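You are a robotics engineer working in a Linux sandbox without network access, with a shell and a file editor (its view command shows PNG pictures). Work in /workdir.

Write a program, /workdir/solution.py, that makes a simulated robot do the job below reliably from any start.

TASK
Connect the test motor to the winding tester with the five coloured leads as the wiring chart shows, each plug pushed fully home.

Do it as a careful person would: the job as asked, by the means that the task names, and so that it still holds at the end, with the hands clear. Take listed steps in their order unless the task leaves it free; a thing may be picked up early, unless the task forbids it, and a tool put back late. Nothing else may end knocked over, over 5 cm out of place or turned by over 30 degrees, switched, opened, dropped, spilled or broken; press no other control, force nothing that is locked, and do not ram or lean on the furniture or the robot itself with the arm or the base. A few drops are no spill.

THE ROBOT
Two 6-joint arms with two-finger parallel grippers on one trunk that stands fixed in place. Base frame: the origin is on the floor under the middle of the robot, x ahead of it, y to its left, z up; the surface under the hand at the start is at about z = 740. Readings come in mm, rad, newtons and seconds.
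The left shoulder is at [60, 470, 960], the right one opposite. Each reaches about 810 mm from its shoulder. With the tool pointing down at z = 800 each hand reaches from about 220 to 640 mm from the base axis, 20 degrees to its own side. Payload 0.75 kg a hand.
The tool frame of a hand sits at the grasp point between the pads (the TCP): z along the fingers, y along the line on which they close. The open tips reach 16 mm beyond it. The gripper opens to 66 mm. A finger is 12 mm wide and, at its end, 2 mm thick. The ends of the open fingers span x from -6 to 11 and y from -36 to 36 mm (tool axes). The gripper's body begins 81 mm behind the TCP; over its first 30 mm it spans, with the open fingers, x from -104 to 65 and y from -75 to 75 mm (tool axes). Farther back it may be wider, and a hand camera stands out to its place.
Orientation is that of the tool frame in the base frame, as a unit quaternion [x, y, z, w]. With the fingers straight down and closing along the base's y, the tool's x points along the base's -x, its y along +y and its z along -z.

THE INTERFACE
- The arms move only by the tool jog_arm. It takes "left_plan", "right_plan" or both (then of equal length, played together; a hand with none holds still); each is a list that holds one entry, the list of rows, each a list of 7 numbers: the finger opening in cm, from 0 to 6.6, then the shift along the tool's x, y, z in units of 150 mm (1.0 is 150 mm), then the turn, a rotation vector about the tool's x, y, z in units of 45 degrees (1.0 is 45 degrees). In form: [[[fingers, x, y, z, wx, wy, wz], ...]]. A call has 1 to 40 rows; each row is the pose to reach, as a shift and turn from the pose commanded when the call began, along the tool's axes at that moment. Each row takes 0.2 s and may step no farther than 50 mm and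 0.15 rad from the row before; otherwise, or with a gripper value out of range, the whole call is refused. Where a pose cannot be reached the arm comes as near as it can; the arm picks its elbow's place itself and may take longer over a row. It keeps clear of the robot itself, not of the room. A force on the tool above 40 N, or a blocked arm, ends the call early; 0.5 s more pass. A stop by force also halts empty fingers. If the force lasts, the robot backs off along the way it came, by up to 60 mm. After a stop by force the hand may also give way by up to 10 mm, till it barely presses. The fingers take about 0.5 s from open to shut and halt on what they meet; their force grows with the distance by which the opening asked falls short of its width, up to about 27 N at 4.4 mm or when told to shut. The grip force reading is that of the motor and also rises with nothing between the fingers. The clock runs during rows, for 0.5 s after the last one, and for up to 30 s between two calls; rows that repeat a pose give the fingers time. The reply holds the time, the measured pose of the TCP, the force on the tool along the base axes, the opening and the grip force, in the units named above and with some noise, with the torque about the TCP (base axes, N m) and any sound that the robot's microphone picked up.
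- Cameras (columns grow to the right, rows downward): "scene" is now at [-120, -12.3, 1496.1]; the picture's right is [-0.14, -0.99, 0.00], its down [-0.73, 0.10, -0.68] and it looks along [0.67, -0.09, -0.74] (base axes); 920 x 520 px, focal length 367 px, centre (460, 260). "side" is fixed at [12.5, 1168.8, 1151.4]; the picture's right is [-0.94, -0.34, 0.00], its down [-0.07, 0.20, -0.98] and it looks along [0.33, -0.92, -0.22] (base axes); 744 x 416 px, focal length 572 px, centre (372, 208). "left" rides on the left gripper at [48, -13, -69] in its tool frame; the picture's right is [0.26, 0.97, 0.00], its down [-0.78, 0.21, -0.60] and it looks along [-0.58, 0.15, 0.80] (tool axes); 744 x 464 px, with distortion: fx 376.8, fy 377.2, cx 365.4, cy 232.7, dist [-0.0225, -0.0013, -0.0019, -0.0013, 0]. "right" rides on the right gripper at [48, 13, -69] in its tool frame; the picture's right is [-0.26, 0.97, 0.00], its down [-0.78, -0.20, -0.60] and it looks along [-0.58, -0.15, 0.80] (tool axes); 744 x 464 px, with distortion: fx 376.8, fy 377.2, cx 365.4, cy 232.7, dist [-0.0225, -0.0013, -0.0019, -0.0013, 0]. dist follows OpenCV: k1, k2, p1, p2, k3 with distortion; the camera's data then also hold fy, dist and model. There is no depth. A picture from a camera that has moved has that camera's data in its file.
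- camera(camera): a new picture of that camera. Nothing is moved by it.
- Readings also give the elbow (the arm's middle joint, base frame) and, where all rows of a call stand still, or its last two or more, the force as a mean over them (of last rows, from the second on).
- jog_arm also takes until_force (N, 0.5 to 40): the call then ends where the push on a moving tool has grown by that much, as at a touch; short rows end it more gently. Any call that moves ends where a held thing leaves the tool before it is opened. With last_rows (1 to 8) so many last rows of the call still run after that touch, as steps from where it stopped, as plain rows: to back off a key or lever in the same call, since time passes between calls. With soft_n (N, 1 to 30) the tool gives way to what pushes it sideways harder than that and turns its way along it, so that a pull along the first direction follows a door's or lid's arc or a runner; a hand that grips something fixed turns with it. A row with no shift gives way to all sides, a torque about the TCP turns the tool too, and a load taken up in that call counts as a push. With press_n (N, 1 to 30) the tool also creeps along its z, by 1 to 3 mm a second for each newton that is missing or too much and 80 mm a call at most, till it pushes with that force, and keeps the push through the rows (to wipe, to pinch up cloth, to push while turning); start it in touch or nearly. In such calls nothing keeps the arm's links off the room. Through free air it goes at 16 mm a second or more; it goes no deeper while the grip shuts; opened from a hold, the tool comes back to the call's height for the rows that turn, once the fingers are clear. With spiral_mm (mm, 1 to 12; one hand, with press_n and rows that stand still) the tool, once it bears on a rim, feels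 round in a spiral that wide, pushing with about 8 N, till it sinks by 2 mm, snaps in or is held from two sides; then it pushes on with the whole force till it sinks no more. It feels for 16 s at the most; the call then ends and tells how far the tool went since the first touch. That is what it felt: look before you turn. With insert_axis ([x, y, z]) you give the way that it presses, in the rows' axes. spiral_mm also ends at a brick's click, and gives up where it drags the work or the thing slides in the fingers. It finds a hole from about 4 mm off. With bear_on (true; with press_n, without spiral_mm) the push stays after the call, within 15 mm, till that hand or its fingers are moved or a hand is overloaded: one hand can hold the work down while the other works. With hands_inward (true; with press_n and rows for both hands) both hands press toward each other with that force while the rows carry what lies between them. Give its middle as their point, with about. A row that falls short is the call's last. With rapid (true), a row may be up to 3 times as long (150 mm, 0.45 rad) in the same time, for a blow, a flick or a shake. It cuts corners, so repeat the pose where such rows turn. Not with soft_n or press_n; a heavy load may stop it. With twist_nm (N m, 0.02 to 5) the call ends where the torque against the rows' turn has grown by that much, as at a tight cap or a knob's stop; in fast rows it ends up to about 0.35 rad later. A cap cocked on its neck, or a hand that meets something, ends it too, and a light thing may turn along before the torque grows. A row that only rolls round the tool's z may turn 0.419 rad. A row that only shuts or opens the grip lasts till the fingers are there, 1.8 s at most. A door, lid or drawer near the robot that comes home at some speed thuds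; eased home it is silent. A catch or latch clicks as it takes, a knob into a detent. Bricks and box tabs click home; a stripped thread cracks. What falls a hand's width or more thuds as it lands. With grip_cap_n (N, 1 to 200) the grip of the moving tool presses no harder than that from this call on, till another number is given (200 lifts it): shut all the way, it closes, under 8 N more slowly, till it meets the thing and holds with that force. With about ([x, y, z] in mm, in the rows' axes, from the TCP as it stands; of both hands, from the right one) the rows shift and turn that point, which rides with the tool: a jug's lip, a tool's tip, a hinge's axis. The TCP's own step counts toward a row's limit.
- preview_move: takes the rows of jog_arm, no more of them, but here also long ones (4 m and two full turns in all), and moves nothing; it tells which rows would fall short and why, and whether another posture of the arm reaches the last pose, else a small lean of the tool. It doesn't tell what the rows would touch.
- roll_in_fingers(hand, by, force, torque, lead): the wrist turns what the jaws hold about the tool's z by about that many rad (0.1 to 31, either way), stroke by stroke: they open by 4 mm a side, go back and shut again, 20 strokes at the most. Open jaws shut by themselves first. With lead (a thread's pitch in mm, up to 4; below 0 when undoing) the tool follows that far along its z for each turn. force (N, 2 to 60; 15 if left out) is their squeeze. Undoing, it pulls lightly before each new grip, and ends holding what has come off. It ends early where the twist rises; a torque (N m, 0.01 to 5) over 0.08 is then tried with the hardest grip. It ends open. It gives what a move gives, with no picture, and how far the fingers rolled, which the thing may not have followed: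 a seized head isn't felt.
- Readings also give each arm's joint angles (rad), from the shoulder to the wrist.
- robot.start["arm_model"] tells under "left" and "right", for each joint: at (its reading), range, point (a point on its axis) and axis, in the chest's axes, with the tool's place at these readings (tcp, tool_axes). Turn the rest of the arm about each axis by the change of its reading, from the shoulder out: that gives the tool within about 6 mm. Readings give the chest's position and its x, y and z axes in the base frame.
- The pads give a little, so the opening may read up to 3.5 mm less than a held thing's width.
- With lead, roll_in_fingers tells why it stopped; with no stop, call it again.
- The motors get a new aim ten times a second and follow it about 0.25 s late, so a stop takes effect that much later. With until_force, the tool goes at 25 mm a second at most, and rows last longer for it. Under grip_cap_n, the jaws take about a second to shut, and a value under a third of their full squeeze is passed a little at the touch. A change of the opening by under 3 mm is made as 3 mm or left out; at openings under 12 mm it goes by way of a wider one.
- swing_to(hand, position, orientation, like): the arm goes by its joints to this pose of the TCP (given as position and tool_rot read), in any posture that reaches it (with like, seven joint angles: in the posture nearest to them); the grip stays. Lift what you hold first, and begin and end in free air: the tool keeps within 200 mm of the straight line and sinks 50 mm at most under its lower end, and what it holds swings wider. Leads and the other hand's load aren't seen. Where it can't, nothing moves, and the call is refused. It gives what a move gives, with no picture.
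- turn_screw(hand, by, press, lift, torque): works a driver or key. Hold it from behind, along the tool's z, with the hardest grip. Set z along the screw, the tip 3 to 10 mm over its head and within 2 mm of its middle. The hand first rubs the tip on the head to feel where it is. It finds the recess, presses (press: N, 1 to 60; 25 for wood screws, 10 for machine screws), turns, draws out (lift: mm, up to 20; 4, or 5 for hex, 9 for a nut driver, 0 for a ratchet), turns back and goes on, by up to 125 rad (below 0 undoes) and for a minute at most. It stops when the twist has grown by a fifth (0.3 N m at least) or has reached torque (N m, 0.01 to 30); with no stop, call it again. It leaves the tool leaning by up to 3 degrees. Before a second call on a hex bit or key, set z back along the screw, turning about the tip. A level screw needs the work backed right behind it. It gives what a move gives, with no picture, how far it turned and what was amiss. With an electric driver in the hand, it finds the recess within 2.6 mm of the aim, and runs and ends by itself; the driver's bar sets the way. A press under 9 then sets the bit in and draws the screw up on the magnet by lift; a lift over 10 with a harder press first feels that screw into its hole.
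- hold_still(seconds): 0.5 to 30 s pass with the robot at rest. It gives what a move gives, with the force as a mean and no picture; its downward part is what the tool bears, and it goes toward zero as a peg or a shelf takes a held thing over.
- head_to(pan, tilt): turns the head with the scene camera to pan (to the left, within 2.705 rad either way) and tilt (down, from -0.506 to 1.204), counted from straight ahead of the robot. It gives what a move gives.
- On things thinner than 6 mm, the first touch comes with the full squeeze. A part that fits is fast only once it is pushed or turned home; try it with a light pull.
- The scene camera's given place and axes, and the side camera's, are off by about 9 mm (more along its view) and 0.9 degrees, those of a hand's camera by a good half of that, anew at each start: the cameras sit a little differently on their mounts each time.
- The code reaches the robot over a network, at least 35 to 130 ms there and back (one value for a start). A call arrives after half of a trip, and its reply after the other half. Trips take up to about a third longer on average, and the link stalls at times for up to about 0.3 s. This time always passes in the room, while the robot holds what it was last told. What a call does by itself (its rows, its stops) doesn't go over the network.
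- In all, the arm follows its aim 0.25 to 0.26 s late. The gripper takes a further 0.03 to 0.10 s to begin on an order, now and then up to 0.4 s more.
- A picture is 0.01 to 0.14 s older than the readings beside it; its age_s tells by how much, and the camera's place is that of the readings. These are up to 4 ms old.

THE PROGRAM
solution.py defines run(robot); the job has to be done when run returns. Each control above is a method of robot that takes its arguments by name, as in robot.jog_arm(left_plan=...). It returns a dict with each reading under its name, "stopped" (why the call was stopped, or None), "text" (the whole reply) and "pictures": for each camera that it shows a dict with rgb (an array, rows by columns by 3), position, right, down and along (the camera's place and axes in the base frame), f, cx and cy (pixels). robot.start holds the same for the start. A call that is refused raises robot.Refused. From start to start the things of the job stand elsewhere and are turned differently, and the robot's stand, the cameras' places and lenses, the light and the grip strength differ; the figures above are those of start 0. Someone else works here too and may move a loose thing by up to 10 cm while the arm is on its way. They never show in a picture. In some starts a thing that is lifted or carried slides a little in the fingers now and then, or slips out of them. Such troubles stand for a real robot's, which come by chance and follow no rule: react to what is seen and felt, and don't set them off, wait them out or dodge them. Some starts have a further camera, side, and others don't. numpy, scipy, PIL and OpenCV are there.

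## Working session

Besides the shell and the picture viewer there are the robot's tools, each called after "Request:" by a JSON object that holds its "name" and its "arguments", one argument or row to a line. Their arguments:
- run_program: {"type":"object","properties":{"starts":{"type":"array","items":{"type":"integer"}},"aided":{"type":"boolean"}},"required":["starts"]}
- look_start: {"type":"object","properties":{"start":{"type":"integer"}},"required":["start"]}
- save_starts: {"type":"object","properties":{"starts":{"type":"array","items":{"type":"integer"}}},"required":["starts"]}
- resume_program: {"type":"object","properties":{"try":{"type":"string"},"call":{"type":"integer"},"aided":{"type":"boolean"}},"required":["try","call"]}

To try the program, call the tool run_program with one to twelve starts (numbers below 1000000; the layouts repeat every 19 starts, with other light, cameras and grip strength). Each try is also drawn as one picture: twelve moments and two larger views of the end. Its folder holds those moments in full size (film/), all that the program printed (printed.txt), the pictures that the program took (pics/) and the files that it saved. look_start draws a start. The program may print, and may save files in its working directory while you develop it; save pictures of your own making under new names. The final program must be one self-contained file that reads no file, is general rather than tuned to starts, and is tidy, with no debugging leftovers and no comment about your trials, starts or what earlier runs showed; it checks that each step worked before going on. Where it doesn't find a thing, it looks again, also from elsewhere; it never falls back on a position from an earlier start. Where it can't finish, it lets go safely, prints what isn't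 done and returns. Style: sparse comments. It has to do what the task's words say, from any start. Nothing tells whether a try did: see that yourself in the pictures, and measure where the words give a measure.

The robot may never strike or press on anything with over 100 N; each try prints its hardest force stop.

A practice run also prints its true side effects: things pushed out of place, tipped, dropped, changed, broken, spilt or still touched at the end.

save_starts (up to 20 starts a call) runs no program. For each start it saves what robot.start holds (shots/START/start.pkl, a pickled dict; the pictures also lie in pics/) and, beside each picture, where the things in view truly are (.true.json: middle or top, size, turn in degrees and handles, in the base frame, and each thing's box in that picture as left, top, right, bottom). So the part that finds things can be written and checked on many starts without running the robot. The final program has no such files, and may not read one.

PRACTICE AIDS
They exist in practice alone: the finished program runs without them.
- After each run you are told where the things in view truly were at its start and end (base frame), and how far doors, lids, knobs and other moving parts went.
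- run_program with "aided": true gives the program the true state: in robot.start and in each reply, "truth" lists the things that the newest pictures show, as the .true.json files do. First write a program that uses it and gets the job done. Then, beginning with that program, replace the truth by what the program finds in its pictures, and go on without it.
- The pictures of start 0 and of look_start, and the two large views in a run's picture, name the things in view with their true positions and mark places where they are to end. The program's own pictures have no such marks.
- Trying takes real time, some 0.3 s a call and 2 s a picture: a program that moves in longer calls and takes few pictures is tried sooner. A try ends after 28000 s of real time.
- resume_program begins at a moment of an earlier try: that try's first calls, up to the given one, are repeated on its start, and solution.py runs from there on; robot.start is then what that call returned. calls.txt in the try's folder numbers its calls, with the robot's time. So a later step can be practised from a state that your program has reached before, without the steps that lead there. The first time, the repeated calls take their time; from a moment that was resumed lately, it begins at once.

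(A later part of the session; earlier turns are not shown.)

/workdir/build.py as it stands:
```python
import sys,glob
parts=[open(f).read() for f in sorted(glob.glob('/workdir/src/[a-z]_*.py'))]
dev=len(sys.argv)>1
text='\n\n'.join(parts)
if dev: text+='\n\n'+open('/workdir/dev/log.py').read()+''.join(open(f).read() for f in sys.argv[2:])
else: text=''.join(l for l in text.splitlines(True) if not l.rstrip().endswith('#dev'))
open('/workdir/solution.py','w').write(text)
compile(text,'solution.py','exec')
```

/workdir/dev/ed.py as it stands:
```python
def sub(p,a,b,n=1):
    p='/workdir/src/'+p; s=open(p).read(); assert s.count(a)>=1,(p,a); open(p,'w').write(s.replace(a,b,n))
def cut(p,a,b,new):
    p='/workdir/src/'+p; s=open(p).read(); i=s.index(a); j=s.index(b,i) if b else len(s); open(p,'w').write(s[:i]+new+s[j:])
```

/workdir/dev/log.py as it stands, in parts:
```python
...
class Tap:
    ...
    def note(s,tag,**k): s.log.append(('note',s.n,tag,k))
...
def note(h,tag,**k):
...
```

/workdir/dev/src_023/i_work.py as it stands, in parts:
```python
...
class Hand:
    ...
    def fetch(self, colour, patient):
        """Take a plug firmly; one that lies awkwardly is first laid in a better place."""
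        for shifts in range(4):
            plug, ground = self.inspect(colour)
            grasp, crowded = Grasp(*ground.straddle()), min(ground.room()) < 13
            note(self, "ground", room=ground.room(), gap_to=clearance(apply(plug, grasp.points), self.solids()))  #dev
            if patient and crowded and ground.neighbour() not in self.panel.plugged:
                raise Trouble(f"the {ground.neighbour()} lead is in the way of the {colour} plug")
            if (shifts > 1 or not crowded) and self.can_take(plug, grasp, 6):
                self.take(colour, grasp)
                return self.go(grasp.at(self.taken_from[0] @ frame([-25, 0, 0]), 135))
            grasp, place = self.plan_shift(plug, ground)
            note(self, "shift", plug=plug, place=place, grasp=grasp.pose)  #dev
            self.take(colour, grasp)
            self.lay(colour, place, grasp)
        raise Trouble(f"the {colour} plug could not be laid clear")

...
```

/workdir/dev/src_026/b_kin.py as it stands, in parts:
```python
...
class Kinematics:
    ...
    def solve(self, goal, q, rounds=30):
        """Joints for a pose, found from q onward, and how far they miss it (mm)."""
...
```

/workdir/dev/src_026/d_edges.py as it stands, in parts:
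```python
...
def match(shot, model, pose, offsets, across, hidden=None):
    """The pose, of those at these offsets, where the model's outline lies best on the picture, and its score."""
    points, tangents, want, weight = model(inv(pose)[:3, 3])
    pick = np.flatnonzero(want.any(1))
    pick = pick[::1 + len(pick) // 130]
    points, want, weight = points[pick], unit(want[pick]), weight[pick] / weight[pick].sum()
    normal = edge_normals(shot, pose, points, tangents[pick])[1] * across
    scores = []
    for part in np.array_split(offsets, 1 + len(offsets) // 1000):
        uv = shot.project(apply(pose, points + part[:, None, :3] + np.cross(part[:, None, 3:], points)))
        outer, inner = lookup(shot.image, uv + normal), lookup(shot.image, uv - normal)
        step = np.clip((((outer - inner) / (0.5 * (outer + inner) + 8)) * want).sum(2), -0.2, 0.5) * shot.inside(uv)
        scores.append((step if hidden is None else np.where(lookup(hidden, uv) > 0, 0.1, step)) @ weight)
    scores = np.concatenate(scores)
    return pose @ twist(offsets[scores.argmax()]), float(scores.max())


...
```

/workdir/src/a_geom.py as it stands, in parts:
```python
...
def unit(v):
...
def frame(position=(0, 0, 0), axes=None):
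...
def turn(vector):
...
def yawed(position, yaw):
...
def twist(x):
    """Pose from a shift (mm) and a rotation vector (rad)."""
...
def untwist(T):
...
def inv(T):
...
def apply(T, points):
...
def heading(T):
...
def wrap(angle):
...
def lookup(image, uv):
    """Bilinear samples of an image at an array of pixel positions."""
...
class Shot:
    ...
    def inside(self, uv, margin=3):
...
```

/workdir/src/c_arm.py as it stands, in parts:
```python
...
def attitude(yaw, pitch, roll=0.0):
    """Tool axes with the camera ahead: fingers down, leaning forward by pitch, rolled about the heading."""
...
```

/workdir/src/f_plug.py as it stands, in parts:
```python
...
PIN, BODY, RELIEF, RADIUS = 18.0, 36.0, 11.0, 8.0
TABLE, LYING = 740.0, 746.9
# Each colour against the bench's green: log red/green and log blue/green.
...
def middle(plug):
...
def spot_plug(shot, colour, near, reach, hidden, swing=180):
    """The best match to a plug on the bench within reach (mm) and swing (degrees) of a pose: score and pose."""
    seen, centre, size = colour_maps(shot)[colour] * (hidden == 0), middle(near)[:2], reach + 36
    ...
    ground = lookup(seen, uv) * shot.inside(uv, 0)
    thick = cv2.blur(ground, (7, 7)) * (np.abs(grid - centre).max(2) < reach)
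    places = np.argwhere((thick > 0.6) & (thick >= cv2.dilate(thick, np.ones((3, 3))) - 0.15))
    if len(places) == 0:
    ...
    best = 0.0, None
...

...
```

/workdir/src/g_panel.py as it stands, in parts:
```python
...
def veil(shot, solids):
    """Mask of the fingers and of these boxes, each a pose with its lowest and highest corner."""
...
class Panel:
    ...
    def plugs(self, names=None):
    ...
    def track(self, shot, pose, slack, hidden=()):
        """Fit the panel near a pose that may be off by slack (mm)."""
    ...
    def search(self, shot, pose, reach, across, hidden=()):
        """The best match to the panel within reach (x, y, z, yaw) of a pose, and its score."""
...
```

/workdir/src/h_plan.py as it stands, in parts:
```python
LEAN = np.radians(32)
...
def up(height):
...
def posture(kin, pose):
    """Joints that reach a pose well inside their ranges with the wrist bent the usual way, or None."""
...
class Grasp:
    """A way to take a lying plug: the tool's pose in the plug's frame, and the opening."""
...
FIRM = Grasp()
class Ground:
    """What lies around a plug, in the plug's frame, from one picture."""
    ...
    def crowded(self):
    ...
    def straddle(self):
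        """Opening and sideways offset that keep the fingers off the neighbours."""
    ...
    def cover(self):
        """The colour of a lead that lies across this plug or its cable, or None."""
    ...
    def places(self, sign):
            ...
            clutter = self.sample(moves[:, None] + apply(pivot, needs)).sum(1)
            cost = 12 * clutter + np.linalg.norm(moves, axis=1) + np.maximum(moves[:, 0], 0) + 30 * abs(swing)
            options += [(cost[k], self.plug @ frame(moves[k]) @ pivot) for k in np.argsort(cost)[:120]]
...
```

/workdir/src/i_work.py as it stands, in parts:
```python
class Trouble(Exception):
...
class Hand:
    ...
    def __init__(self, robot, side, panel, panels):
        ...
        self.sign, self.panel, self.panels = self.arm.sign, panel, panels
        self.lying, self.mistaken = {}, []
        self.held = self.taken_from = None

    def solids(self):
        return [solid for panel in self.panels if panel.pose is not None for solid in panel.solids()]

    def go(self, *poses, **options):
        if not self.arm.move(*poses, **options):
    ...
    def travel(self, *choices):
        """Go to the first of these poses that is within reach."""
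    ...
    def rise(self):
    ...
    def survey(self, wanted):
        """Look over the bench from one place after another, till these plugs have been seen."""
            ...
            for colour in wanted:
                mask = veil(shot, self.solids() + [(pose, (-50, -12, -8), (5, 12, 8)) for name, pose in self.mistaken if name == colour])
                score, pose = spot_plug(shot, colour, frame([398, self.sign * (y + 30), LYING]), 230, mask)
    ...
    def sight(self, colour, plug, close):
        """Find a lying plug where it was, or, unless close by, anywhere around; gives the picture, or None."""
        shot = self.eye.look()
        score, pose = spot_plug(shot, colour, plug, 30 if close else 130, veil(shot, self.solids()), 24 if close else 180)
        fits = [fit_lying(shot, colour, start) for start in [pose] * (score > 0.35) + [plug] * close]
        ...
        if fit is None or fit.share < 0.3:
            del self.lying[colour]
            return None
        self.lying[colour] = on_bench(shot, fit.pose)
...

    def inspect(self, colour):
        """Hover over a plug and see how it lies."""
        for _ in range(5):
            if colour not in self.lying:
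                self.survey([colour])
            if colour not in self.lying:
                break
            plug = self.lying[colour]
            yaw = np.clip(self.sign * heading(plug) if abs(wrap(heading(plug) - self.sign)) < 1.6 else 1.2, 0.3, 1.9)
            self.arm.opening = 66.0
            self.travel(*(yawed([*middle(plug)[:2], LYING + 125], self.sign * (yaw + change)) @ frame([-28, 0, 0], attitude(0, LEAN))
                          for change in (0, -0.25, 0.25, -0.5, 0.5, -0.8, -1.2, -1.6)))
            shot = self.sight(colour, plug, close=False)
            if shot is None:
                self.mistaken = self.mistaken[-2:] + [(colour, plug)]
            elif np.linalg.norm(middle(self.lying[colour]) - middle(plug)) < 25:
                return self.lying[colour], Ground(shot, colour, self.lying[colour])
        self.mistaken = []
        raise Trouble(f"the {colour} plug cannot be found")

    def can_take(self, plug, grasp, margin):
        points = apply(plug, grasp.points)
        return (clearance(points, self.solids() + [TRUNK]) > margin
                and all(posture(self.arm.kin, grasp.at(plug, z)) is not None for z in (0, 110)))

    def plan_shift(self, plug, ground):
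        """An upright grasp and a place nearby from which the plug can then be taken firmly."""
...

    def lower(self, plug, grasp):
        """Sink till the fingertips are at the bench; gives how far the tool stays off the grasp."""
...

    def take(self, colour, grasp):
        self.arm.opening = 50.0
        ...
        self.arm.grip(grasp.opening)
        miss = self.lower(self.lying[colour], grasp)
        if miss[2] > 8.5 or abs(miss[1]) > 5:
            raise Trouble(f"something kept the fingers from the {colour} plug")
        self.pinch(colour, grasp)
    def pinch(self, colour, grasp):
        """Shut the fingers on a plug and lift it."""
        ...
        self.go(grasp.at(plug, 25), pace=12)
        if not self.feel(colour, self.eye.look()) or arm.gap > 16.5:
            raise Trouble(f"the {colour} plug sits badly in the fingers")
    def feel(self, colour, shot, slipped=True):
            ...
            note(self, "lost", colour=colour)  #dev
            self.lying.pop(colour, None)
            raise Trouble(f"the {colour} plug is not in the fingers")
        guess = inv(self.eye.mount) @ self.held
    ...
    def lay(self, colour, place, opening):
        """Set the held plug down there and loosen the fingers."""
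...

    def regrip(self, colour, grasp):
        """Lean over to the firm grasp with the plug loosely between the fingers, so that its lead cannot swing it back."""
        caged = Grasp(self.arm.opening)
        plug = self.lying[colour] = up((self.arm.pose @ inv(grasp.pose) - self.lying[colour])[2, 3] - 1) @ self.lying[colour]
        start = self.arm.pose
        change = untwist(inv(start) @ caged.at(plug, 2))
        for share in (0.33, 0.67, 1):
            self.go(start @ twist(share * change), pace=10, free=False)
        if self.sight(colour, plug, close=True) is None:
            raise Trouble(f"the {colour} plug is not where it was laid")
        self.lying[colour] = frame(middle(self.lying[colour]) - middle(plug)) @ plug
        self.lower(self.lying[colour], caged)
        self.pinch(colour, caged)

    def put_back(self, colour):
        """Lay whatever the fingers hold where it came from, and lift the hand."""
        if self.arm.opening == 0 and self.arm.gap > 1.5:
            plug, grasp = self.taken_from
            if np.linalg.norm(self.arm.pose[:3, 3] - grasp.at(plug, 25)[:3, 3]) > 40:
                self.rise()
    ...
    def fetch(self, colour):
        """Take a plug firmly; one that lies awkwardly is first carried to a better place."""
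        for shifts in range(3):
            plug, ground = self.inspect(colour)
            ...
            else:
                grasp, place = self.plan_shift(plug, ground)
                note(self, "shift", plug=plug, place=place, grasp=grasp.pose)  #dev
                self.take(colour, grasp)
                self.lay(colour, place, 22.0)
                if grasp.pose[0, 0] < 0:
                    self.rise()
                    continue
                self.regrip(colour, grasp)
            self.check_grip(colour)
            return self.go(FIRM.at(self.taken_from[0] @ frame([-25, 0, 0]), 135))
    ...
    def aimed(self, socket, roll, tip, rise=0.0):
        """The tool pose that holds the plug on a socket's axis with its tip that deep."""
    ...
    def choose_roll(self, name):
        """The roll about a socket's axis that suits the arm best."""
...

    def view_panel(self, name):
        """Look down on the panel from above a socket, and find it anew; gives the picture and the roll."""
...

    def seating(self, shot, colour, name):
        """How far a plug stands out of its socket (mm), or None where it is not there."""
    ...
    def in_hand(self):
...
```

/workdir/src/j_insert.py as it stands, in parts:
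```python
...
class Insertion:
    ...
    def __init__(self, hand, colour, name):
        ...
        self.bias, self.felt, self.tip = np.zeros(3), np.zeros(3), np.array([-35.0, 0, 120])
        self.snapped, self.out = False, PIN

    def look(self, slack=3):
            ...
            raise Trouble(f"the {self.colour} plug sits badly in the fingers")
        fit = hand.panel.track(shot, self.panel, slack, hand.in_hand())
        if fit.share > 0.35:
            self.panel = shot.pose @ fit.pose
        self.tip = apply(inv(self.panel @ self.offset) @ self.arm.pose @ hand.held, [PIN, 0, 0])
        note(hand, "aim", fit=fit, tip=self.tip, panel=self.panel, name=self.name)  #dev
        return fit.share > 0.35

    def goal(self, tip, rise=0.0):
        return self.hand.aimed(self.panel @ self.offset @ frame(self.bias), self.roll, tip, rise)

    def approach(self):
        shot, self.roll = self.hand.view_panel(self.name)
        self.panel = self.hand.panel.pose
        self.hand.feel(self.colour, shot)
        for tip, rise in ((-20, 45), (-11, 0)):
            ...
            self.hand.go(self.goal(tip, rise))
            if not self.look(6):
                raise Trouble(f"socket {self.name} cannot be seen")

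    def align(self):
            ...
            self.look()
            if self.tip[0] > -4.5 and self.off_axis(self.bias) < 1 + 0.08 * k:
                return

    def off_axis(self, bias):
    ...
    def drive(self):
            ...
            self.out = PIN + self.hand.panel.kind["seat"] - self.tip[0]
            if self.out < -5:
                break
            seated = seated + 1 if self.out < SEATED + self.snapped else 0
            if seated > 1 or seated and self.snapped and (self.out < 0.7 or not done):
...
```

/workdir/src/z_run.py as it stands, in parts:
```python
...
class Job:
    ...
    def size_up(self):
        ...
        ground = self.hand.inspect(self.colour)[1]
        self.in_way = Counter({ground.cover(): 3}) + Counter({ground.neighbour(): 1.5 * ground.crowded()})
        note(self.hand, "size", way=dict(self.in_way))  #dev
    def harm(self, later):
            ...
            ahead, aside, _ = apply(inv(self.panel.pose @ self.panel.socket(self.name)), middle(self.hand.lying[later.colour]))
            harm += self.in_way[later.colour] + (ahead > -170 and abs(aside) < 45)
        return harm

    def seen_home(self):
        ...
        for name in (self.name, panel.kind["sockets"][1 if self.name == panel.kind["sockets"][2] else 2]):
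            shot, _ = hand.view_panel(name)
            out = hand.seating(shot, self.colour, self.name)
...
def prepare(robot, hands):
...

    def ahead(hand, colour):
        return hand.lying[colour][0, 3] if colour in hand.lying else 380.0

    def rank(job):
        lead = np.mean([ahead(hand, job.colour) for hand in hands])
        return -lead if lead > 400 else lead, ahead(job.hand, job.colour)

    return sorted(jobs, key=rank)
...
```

View /workdir/view/a.png

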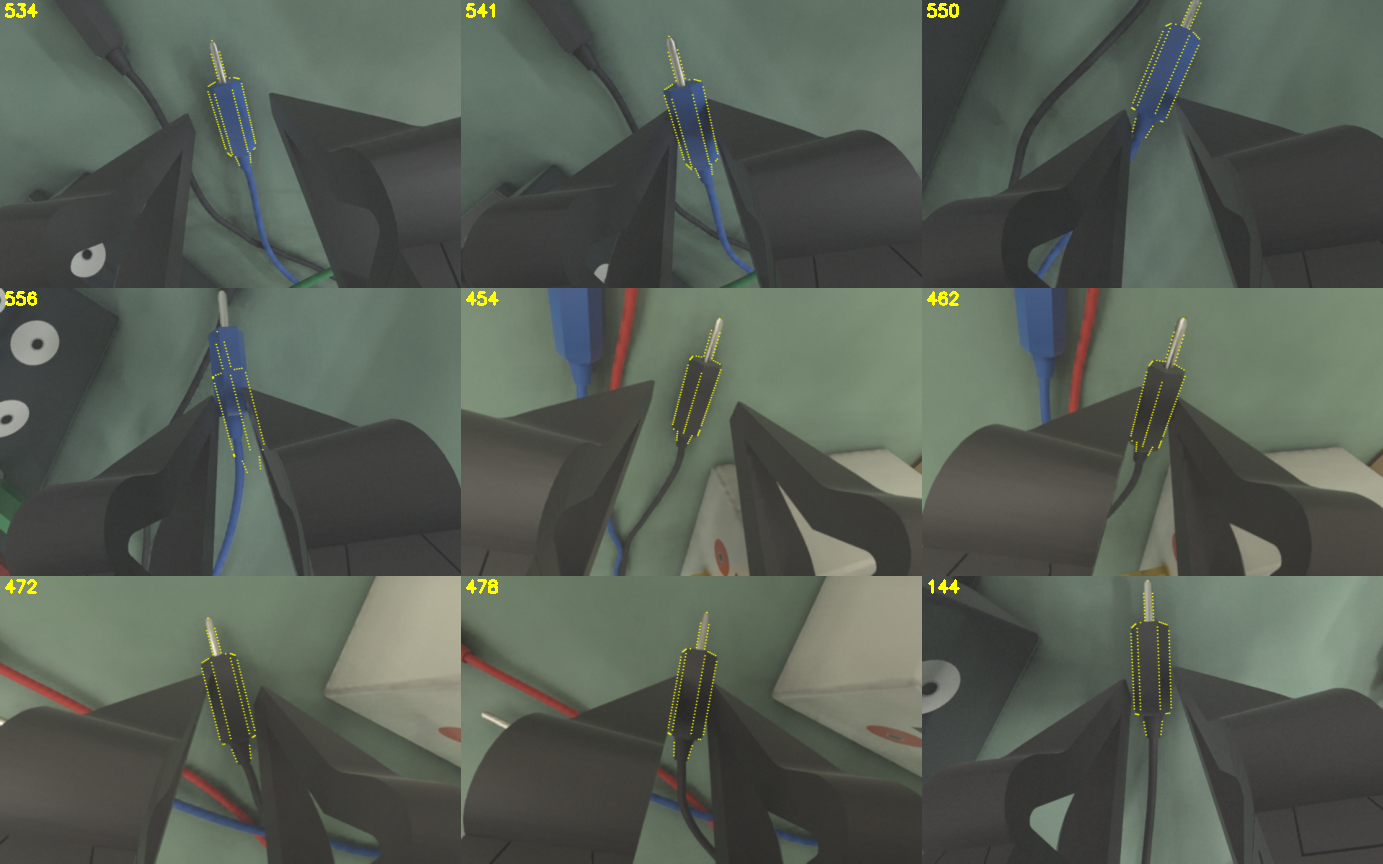

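```bash
cd /workdir/dev; cp -r ../src src_028; cat > e29.py <<'EOF'
from ed import *
# 1 panel search
sub('d_edges.py','''        step = np.clip((((outer - inner) / (0.5 * (outer + inner) + 8)) * want).sum(2), -0.2, 0.5) * shot.inside(uv)
        scores.append((step if hidden is None else np.where(lookup(hidden, uv) > 0, 0.1, step)) @ weight)
''','''        step = np.clip((((outer - inner) / (0.5 * (outer + inner) + 8)) * want).sum(2), -0.2, 0.5)
        shown = shot.inside(uv) & (lookup(shot.fingers if hidden is None else hidden, uv) == 0)
        scores.append(np.where(shown, step, 0.1) @ weight)
''')
cut('i_work.py','    def view_panel(self, name):','    def seating(','''    def look_down(self, name, reach):
        """Find the panel within reach (mm) of its known place, from above a socket; gives the picture and the fit."""
        panel = self.panel
        socket = panel.pose @ panel.socket(name)
        above = self.aimed(socket, self.choose_roll(name), -35, 120)

        def off_row(pose):
            return abs(unit(apply(inv(pose @ self.eye.mount), socket[:3, 3]))[1] + 0.36)

        self.travel(*sorted((above @ turn([0, tilt, 0]) for tilt in np.arange(0, 0.33, 0.04)), key=off_row))
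        shot = self.eye.look()
        pose, _ = panel.search(shot, panel.pose, (reach, reach, 10, 0.12), 3, self.in_hand())
        fit = panel.track(shot, pose, 7, self.in_hand())
        note(self, "view", fit=fit, panel=panel.pose)  #dev
        return shot, fit

    def view_panel(self, name):
        """A picture of the panel from above a socket. A panel that has moved is first found anew from its middle."""
        panel, centre = self.panel, self.panel.kind["sockets"][2]
        for at, reach in ((name, 60), (centre, 60), (centre, 60), (name, 18)):
            shot, fit = self.look_down(at, reach)
            found = fit.share > 0.45 and fit.count > 100
            stayed = np.linalg.norm((shot.pose @ fit.pose - panel.pose)[:2, 3]) < (15 if reach > 18 else 22)
            if found and (stayed or at == centre):
                panel.pose = shot.pose @ fit.pose
                if stayed and at == name and fit.share > 0.55:
                    panel.known = True
                    return shot
            elif at == centre:
                break
        panel.known = False
        raise Trouble(f"the {panel.name} is not where it was")

''')
sub('j_insert.py','''        shot, self.roll = self.hand.view_panel(self.name)
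        self.panel = self.hand.panel.pose
''','''        shot = self.hand.view_panel(self.name)
        self.panel, self.roll = self.hand.panel.pose, self.hand.choose_roll(self.name)
''')
sub('z_run.py','shot, _ = hand.view_panel(name)','shot = hand.view_panel(name)')
# 2 approach
sub('j_insert.py','self.snapped, self.out = False, PIN','self.seen, self.snapped, self.out = False, False, PIN')
sub('j_insert.py','''        fit = hand.panel.track(shot, self.panel, slack, hand.in_hand())
        if fit.share > 0.35:
            self.panel = shot.pose @ fit.pose
        self.tip =''','''        fit = hand.panel.track(shot, self.panel, slack if self.seen else 6, hand.in_hand())
        self.seen = fit.share > 0.35
        if self.seen:
            self.panel = shot.pose @ fit.pose
        self.tip =''')
sub('j_insert.py','''        return fit.share > 0.35

    def goal''','''
    def goal''')
sub('j_insert.py','''            if not self.look(6):
                raise Trouble(f"socket {self.name} cannot be seen")
''','''            self.look(6)
''')
sub('j_insert.py','''            if self.tip[0] > -4.5 and self.off_axis(self.bias) < 1 + 0.08 * k:
                return
''','''            if k and not self.seen:
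                raise Trouble(f"socket {self.name} cannot be seen")
            if self.seen and self.tip[0] > -4.5 and self.off_axis(self.bias) < 1 + 0.08 * k:
                return
''')
sub('j_insert.py','''            if self.out < -5:
                break
''','''            if self.out < -5 or self.out > 6 and (FIRM.pose @ self.hand.held)[0, 3] < -7:
                break
''')
# 3 regrip
cut('i_work.py','    def lower(self, plug, grasp):','    def take(','''    def lower(self, plug, grasp, heights=(6.0, 2.0, -0.3, -0.8)):
        """Sink till the fingertips are at the bench; False where the tool stays off the grasp."""
        for height in heights:
            self.go(grasp.at(plug, height), pace=10, free=height > 3)
            miss = apply(inv(plug), self.arm.pose[:3, 3]) - grasp.pose[:3, 3]
            note(self, "down", miss=miss)  #dev
            if miss[2] < 0.8 or self.arm.force[2] > 7 + max(height, 0):
                break
        if self.arm.force[2] > 9:
            self.go(grasp.at(plug, miss[2]), pace=10, free=False)
        return miss[2] < 8.5 and abs(miss[1]) < 5

''')
sub('i_work.py','''        miss = self.lower(self.lying[colour], grasp)
        if miss[2] > 8.5 or abs(miss[1]) > 5:
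''','''        if not self.lower(self.lying[colour], grasp):
''')
sub('i_work.py','arm.gap > 16.5','arm.gap > 15.6')
cut('i_work.py','    def regrip(','    def put_back(','''    def regrip(self, colour, grasp):
        """Lean over to the firm grasp with the plug loosely between the fingers, so that its lead cannot swing it back."""
        caged = Grasp(self.arm.opening)
        plug = self.lying[colour] = up((self.arm.pose @ inv(grasp.pose) - self.lying[colour])[2, 3] - 1) @ self.lying[colour]
        start = self.arm.pose
        change = untwist(inv(start) @ caged.at(plug, 2))
        for share in (0.33, 0.67, 1):
            self.go(start @ twist(share * change), pace=10, free=False)
        if self.sight(colour, plug, close=True) is None:
            return False
        crept = apply(inv(plug), middle(self.lying[colour])) + [BODY / 2, 0, 0]
        note(self, "crept", crept=crept, yaw=float(wrap(heading(self.lying[colour]) - heading(plug))))  #dev
        self.lying[colour] = plug @ frame(crept)
        if np.linalg.norm(crept[:2]) > 14 or not self.lower(self.lying[colour], caged, (1.5, -0.3, -0.8)):
            return False
        self.pinch(colour, caged)
        return True

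''')
sub('i_work.py','''                self.lay(colour, place, 22.0)
                if grasp.pose[0, 0] < 0:
                    self.rise()
                    continue
                self.regrip(colour, grasp)
''','''                self.lay(colour, place, 19.0)
                if grasp.pose[0, 0] < 0 or not self.regrip(colour, grasp):
                    self.put_back(colour)
                    continue
''')
sub('h_plan.py','30 * abs(swing)','70 * abs(swing)')
# 4 plan_shift
cut('i_work.py','    def plan_shift(','    def lower(','''    def can_carry(self, plug, grasp, place):
        """Whether the wrist gets from one to the other by the short way round."""
        q = posture(self.arm.kin, grasp.at(plug))
        for pose in [grasp.at(place)] + [FIRM.at(place), FIRM.at(place, 135)] * bool(grasp.pose[0, 0] > 0):
            q, miss = self.arm.kin.solve(pose, q)
            if miss > 0.5:
                return False
        return True

    def plan_shift(self, colour, ground):
        """An upright grasp, one not yet tried if possible, and a place nearby from which the plug can then be taken firmly."""
        plug, (opening, offset) = self.lying[colour], ground.straddle()
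        lift = 4.0 if ground.crowded() else 0.5
        grasps = {(yaw, roll, lean): Grasp(min(opening, 24), offset * (roll == 0), np.radians(lean), np.radians(roll), yaw, lift * (roll == 0))
                  for yaw in (0, np.pi) for roll in (0, 14, -14, 27, -27) for lean in (8, 0, -12)}
        ways = sorted(grasps, key=lambda way: self.tried[colour, way] // 2)
        places = ground.places(self.sign)[:400]
        for margin, room in ((12, 25), (12, 12), (5, 12), (1, 12)):
            open_ways = [way for way in ways if self.can_take(plug, grasps[way], margin)]
            for place in places if open_ways else []:
                for way in open_ways if self.can_take(place, FIRM, room) else []:
                    if self.can_take(place, grasps[way], margin) and self.can_carry(plug, grasps[way], place):
                        self.tried[colour, way] += 1
                        return grasps[way], place
        raise Trouble(f"there is no room to take the {colour} plug")

''')
sub('i_work.py','self.plan_shift(plug, ground)','self.plan_shift(colour, ground)')
sub('i_work.py','self.lying, self.mistaken = {}, []','self.lying, self.mistaken, self.tried = {}, [], Counter()')
# 5 finding plugs
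sub('f_plug.py','(np.abs(grid - centre).max(2) < reach)','(np.abs(grid - centre).max(2) < reach) * (grid[..., 0] > BENCH_EDGE)')
sub('f_plug.py','TABLE, LYING = 740.0, 746.9','TABLE, LYING, BENCH_EDGE = 740.0, 746.9, 200.0')
sub('i_work.py','''    def go(self, *poses, **options):''','''    def screens(self, colour):
        """What might be taken for a loose plug of that colour: the boxes, and the lead's other plug if that is in."""
        return [solid for panel in self.panels if panel.pose is not None
                for solid in panel.solids([name for other, name in panel.plugged.items() if other == colour])]

    def go(self, *poses, **options):''')
sub('g_panel.py','''    def solids(self):
        return [(self.pose, low, high) for low, high in self.kind["solids"]] + self.plugs()''','''    def solids(self, names=None):
        return [(self.pose, low, high) for low, high in self.kind["solids"]] + self.plugs(names)''')
sub('i_work.py','mask = veil(shot, self.solids() + [','mask = veil(shot, self.screens(colour) + [')
sub('i_work.py','veil(shot, self.solids()), 24','veil(shot, self.screens(colour)), 24')
# 6 scheduler
sub('z_run.py','Counter({ground.cover(): 3})','Counter({ground.cover(): 2})')
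sub('z_run.py','''            harm += self.in_way[later.colour] + (ahead > -170 and abs(aside) < 45)
''','''            harm += self.in_way[later.colour]
            harm += 1.5 * (ahead > -200 and abs(aside) < 45 or ahead > -130 and abs(aside) < 80) + 3.5 * (ahead > -130 and abs(aside) < 45)
''')
sub('z_run.py','''        lead = np.mean([ahead(hand, job.colour) for hand in hands])
        return -lead if lead > 400 else lead, ahead(job.hand, job.colour)
''','''        lead = np.mean([place(hand, job.colour)[0] for hand in hands])
        if lead < 330:
            return lead, place(job.hand, job.colour)[0]
        other = next(hand for hand in hands if hand is not job.hand)
        drag = np.linalg.norm(apply(job.panel.pose @ job.panel.socket(job.name), [-100, 0, 0]) - place(other, job.colour))
        return -lead if lead > 400 else lead, drag
''')
sub('z_run.py','''    def ahead(hand, colour):
        return hand.lying[colour][0, 3] if colour in hand.lying else 380.0
''','''    def place(hand, colour):
        return hand.lying[colour][:3, 3] if colour in hand.lying else np.array([380, hand.sign * 250, LYING])
''')
EOF
python e29.py; awk '$1>=335 && $1<=375' ../runs/028_start33/notes.txt | cut -c1-150; awk '$1>=250 && $1<=268' ../runs/028_start32/notes.txt | cut -c1-150
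```

```text
338 l view 0.82/275 roll 0.00 panel [553.  77. 774.] -13
338 l check red 0.66/97 out 0.12 tint 1.00
339 l job black T set()
341 l sight black score 0.61 plug [517. 183. 749.] 72 0.32/47
341 l size {'blue': 3}
342 l job black T set()
344 l sight black score 0.65 plug [504. 165. 744.] 52 0.56/83
346 l sight black score 0.57 plug [527. 176. 752.] 52 None
348 l survey black score 0.41 plug [432. 560. 745.] 54
350 l survey black score 0.65 plug [429. 496. 745.] -156
352 l survey black score 0.76 plug [150. 429. 745.] -96
353    !! short None
353 l trouble the arm was stopped
357 l job black T set()
358    !! short None
358 l trouble the arm was stopped
362 l job yellow L2 set()
364 l sight yellow score 0.98 plug [279. 386. 745.] 84 0.92/135
366 l sight yellow score 1.00 plug [295. 362. 747.] 82 0.90/132
366 l size {None: 3}
367 l job yellow L2 set()
369 l sight yellow score 1.00 plug [297. 362. 751.] 82 0.97/142
369 l ground [22. 22.] gap_to 167.54
372 l sight yellow score 0.98 plug [297. 364. 748.] 82 0.90/133
374 l sight yellow score 0.99 plug [294. 357. 749.] 81 0.90/132
250 l sight yellow score 1.00 plug [275. 385. 743.] 74 0.95/139
250 l size {None: 3}
251 l job yellow L2 set()
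253 l sight yellow score 0.99 plug [275. 384. 747.] 74 0.95/139
253 l ground [22. 22.] gap_to 195.17
253 l shift plug [276. 384. 748.] 74 place [280. 382. 748.] 90 grasp [-13.   0.  10.] 0
256 l sight yellow score 0.99 plug [276. 384. 748.] 74 0.88/127
258 l sight yellow score 0.81 plug [254. 375. 748.] 73 0.85/126
260 l down [ 1.5 -1.2  5.9] F [-2.  0.  1.]
261 l down [ 1.2 -0.3  1.9] F [0. 0. 2.]
262 l down [ 1.2 -0.3  0.4] F [-1.  4. 14.]
263    !! None stopped in row 1 (left hand): the force on the tool passed its limit at 41 N (the readings are from after the stop); the commanded pose
265 l feel yellow 0.73/63 [-7.6  0.1 10.5] [-27. -44.  -9.] gap 12.9
267 l down [ 2.8 -0.   5.7] F [1. 0. 1.]
268 l down [-0.3  0.9  2.1] F [-2.  1.  1.]
```

```bash
cd /workdir/dev; cat > e29b.py <<'EOF'
from ed import *
sub('i_work.py','self.go(grasp.at(plug, miss[2]), pace=10, free=False)','self.go(grasp.at(plug, miss[2] + 0.5), pace=10, free=False)')
cut('i_work.py','    def inspect(','    def can_take(','''    def inspect(self, colour):
        """Hover over a plug and see how it lies. A spot that does not bear a close look is left out of the next survey."""
        for _ in range(5):
            if colour not in self.lying:
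                self.survey([colour])
            if colour not in self.lying:
                if not self.mistaken:
                    break
                self.mistaken = []
                continue
            plug = self.lying.pop(colour)
            self.mistaken = self.mistaken[-2:] + [(colour, plug)]
            yaw = np.clip(self.sign * heading(plug) if abs(wrap(heading(plug) - self.sign)) < 1.6 else 1.2, 0.3, 1.9)
            self.arm.opening = 66.0
            self.travel(*(yawed([*middle(plug)[:2], LYING + 125], self.sign * (yaw + change)) @ frame([-28, 0, 0], attitude(0, LEAN))
                          for change in (0, -0.25, 0.25, -0.5, 0.5, -0.8, -1.2, -1.6)))
            shot = self.sight(colour, plug, close=False)
            if shot is not None:
                self.mistaken.pop()
                if np.linalg.norm(middle(self.lying[colour]) - middle(plug)) < 25:
                    return self.lying[colour], Ground(shot, colour, self.lying[colour])
        self.mistaken = []
        raise Trouble(f"the {colour} plug cannot be found")

''')
sub('i_work.py','            del self.lying[colour]\n','            self.lying.pop(colour, None)\n')
sub('i_work.py','for shifts in range(3):','for shifts in range(4):')
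EOF
python e29b.py; cd ..; python build.py dev; cat dev/v1.py | head -30; sed -n '/def fetch/,/def aimed/p' src/i_work.py
```

```text
from lib import *
import time
def views(run):
    st,L=pickle.load(open(f'/workdir/runs/{run}/log.pkl','rb'))
    return [e[1] for e in L if e[0]=='note' and e[2]=='view']
def in_hand(s):
    if s['held'] is None: return []
    plug=s['pose']@s['held']
    return [(plug, (-BODY, -8, -8), (0.5, 8, 8)), (plug, (0, -2.6, -2.6), (PIN + 0.5, 2.6, 2.6))]
def panel_of(s,N):
    P=Panel(TESTER if s['side']=='left' else MOTOR); P.plugged=dict(s['home']); P.home=set(P.plugged)-({N['check']['colour']} if 'check' in N else set()); return P
if __name__=='__main__':
  ims=[];lab=[]
  for run in sys.argv[1:]:
    for n in views(run):
        sh,N=shot_at(run,n); s=N['view']; P=panel_of(s,N)
        t=time.time(); f=P.track(sh,s['panel'],10,in_hand(s)); t1=time.time()
        pose,score=P.search(sh,s['panel'],(48,48,10,0.12),3,in_hand(s)); t2=time.time()
        g=P.track(sh,pose,7,in_hand(s))
        d=untwist(inv(f.pose)@g.pose)[:3]; o=untwist(inv(s['fit']['pose'])@g.pose)[:3] if s['fit'] else np.zeros(3)
        print(run[-2:],n,s['side'][0],len(P.plugged),'H' if s['held'] is not None else ' ','old %.2f'%(s['fit'] or {'share':0})['share'],'track %.2f/%d'%(f.share,f.count),'search %.2f %.2f/%d'%(score,g.share,g.count),d.round(1) if abs(d).max()>1 else '','old',o.round(1) if abs(o).max()>1 else '', flush=True)
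    print('%.1f %.1f'%(t1-t,t2-t1))
    def fetch(self, colour):
        """Take a plug firmly; one that lies awkwardly is first carried to a better place."""
        for shifts in range(4):
            plug, ground = self.inspect(colour)
            grasp, crowded = Grasp(*ground.straddle()), ground.crowded()
            note(self, "ground", room=ground.room(), gap_to=clearance(apply(plug, grasp.points), self.solids()))  #dev
            if (shifts or not crowded) and self.can_take(plug, grasp, 6):
                self.take(colour, grasp)
            else:
                grasp, place = self.plan_shift(colour, ground)
                note(self, "shift", plug=plug, place=place, grasp=grasp.pose)  #dev
                self.take(colour, grasp)
                self.lay(colour, place, 19.0)
                if grasp.pose[0, 0] < 0 or not self.regrip(colour, grasp):
                    self.put_back(colour)
                    continue
            self.check_grip(colour)
            return self.go(FIRM.at(self.taken_from[0] @ frame([-25, 0, 0]), 135))
        raise Trouble(f"the {colour} plug could not be laid clear")

    def aimed(self, socket, roll, tip, rise=0.0):
```

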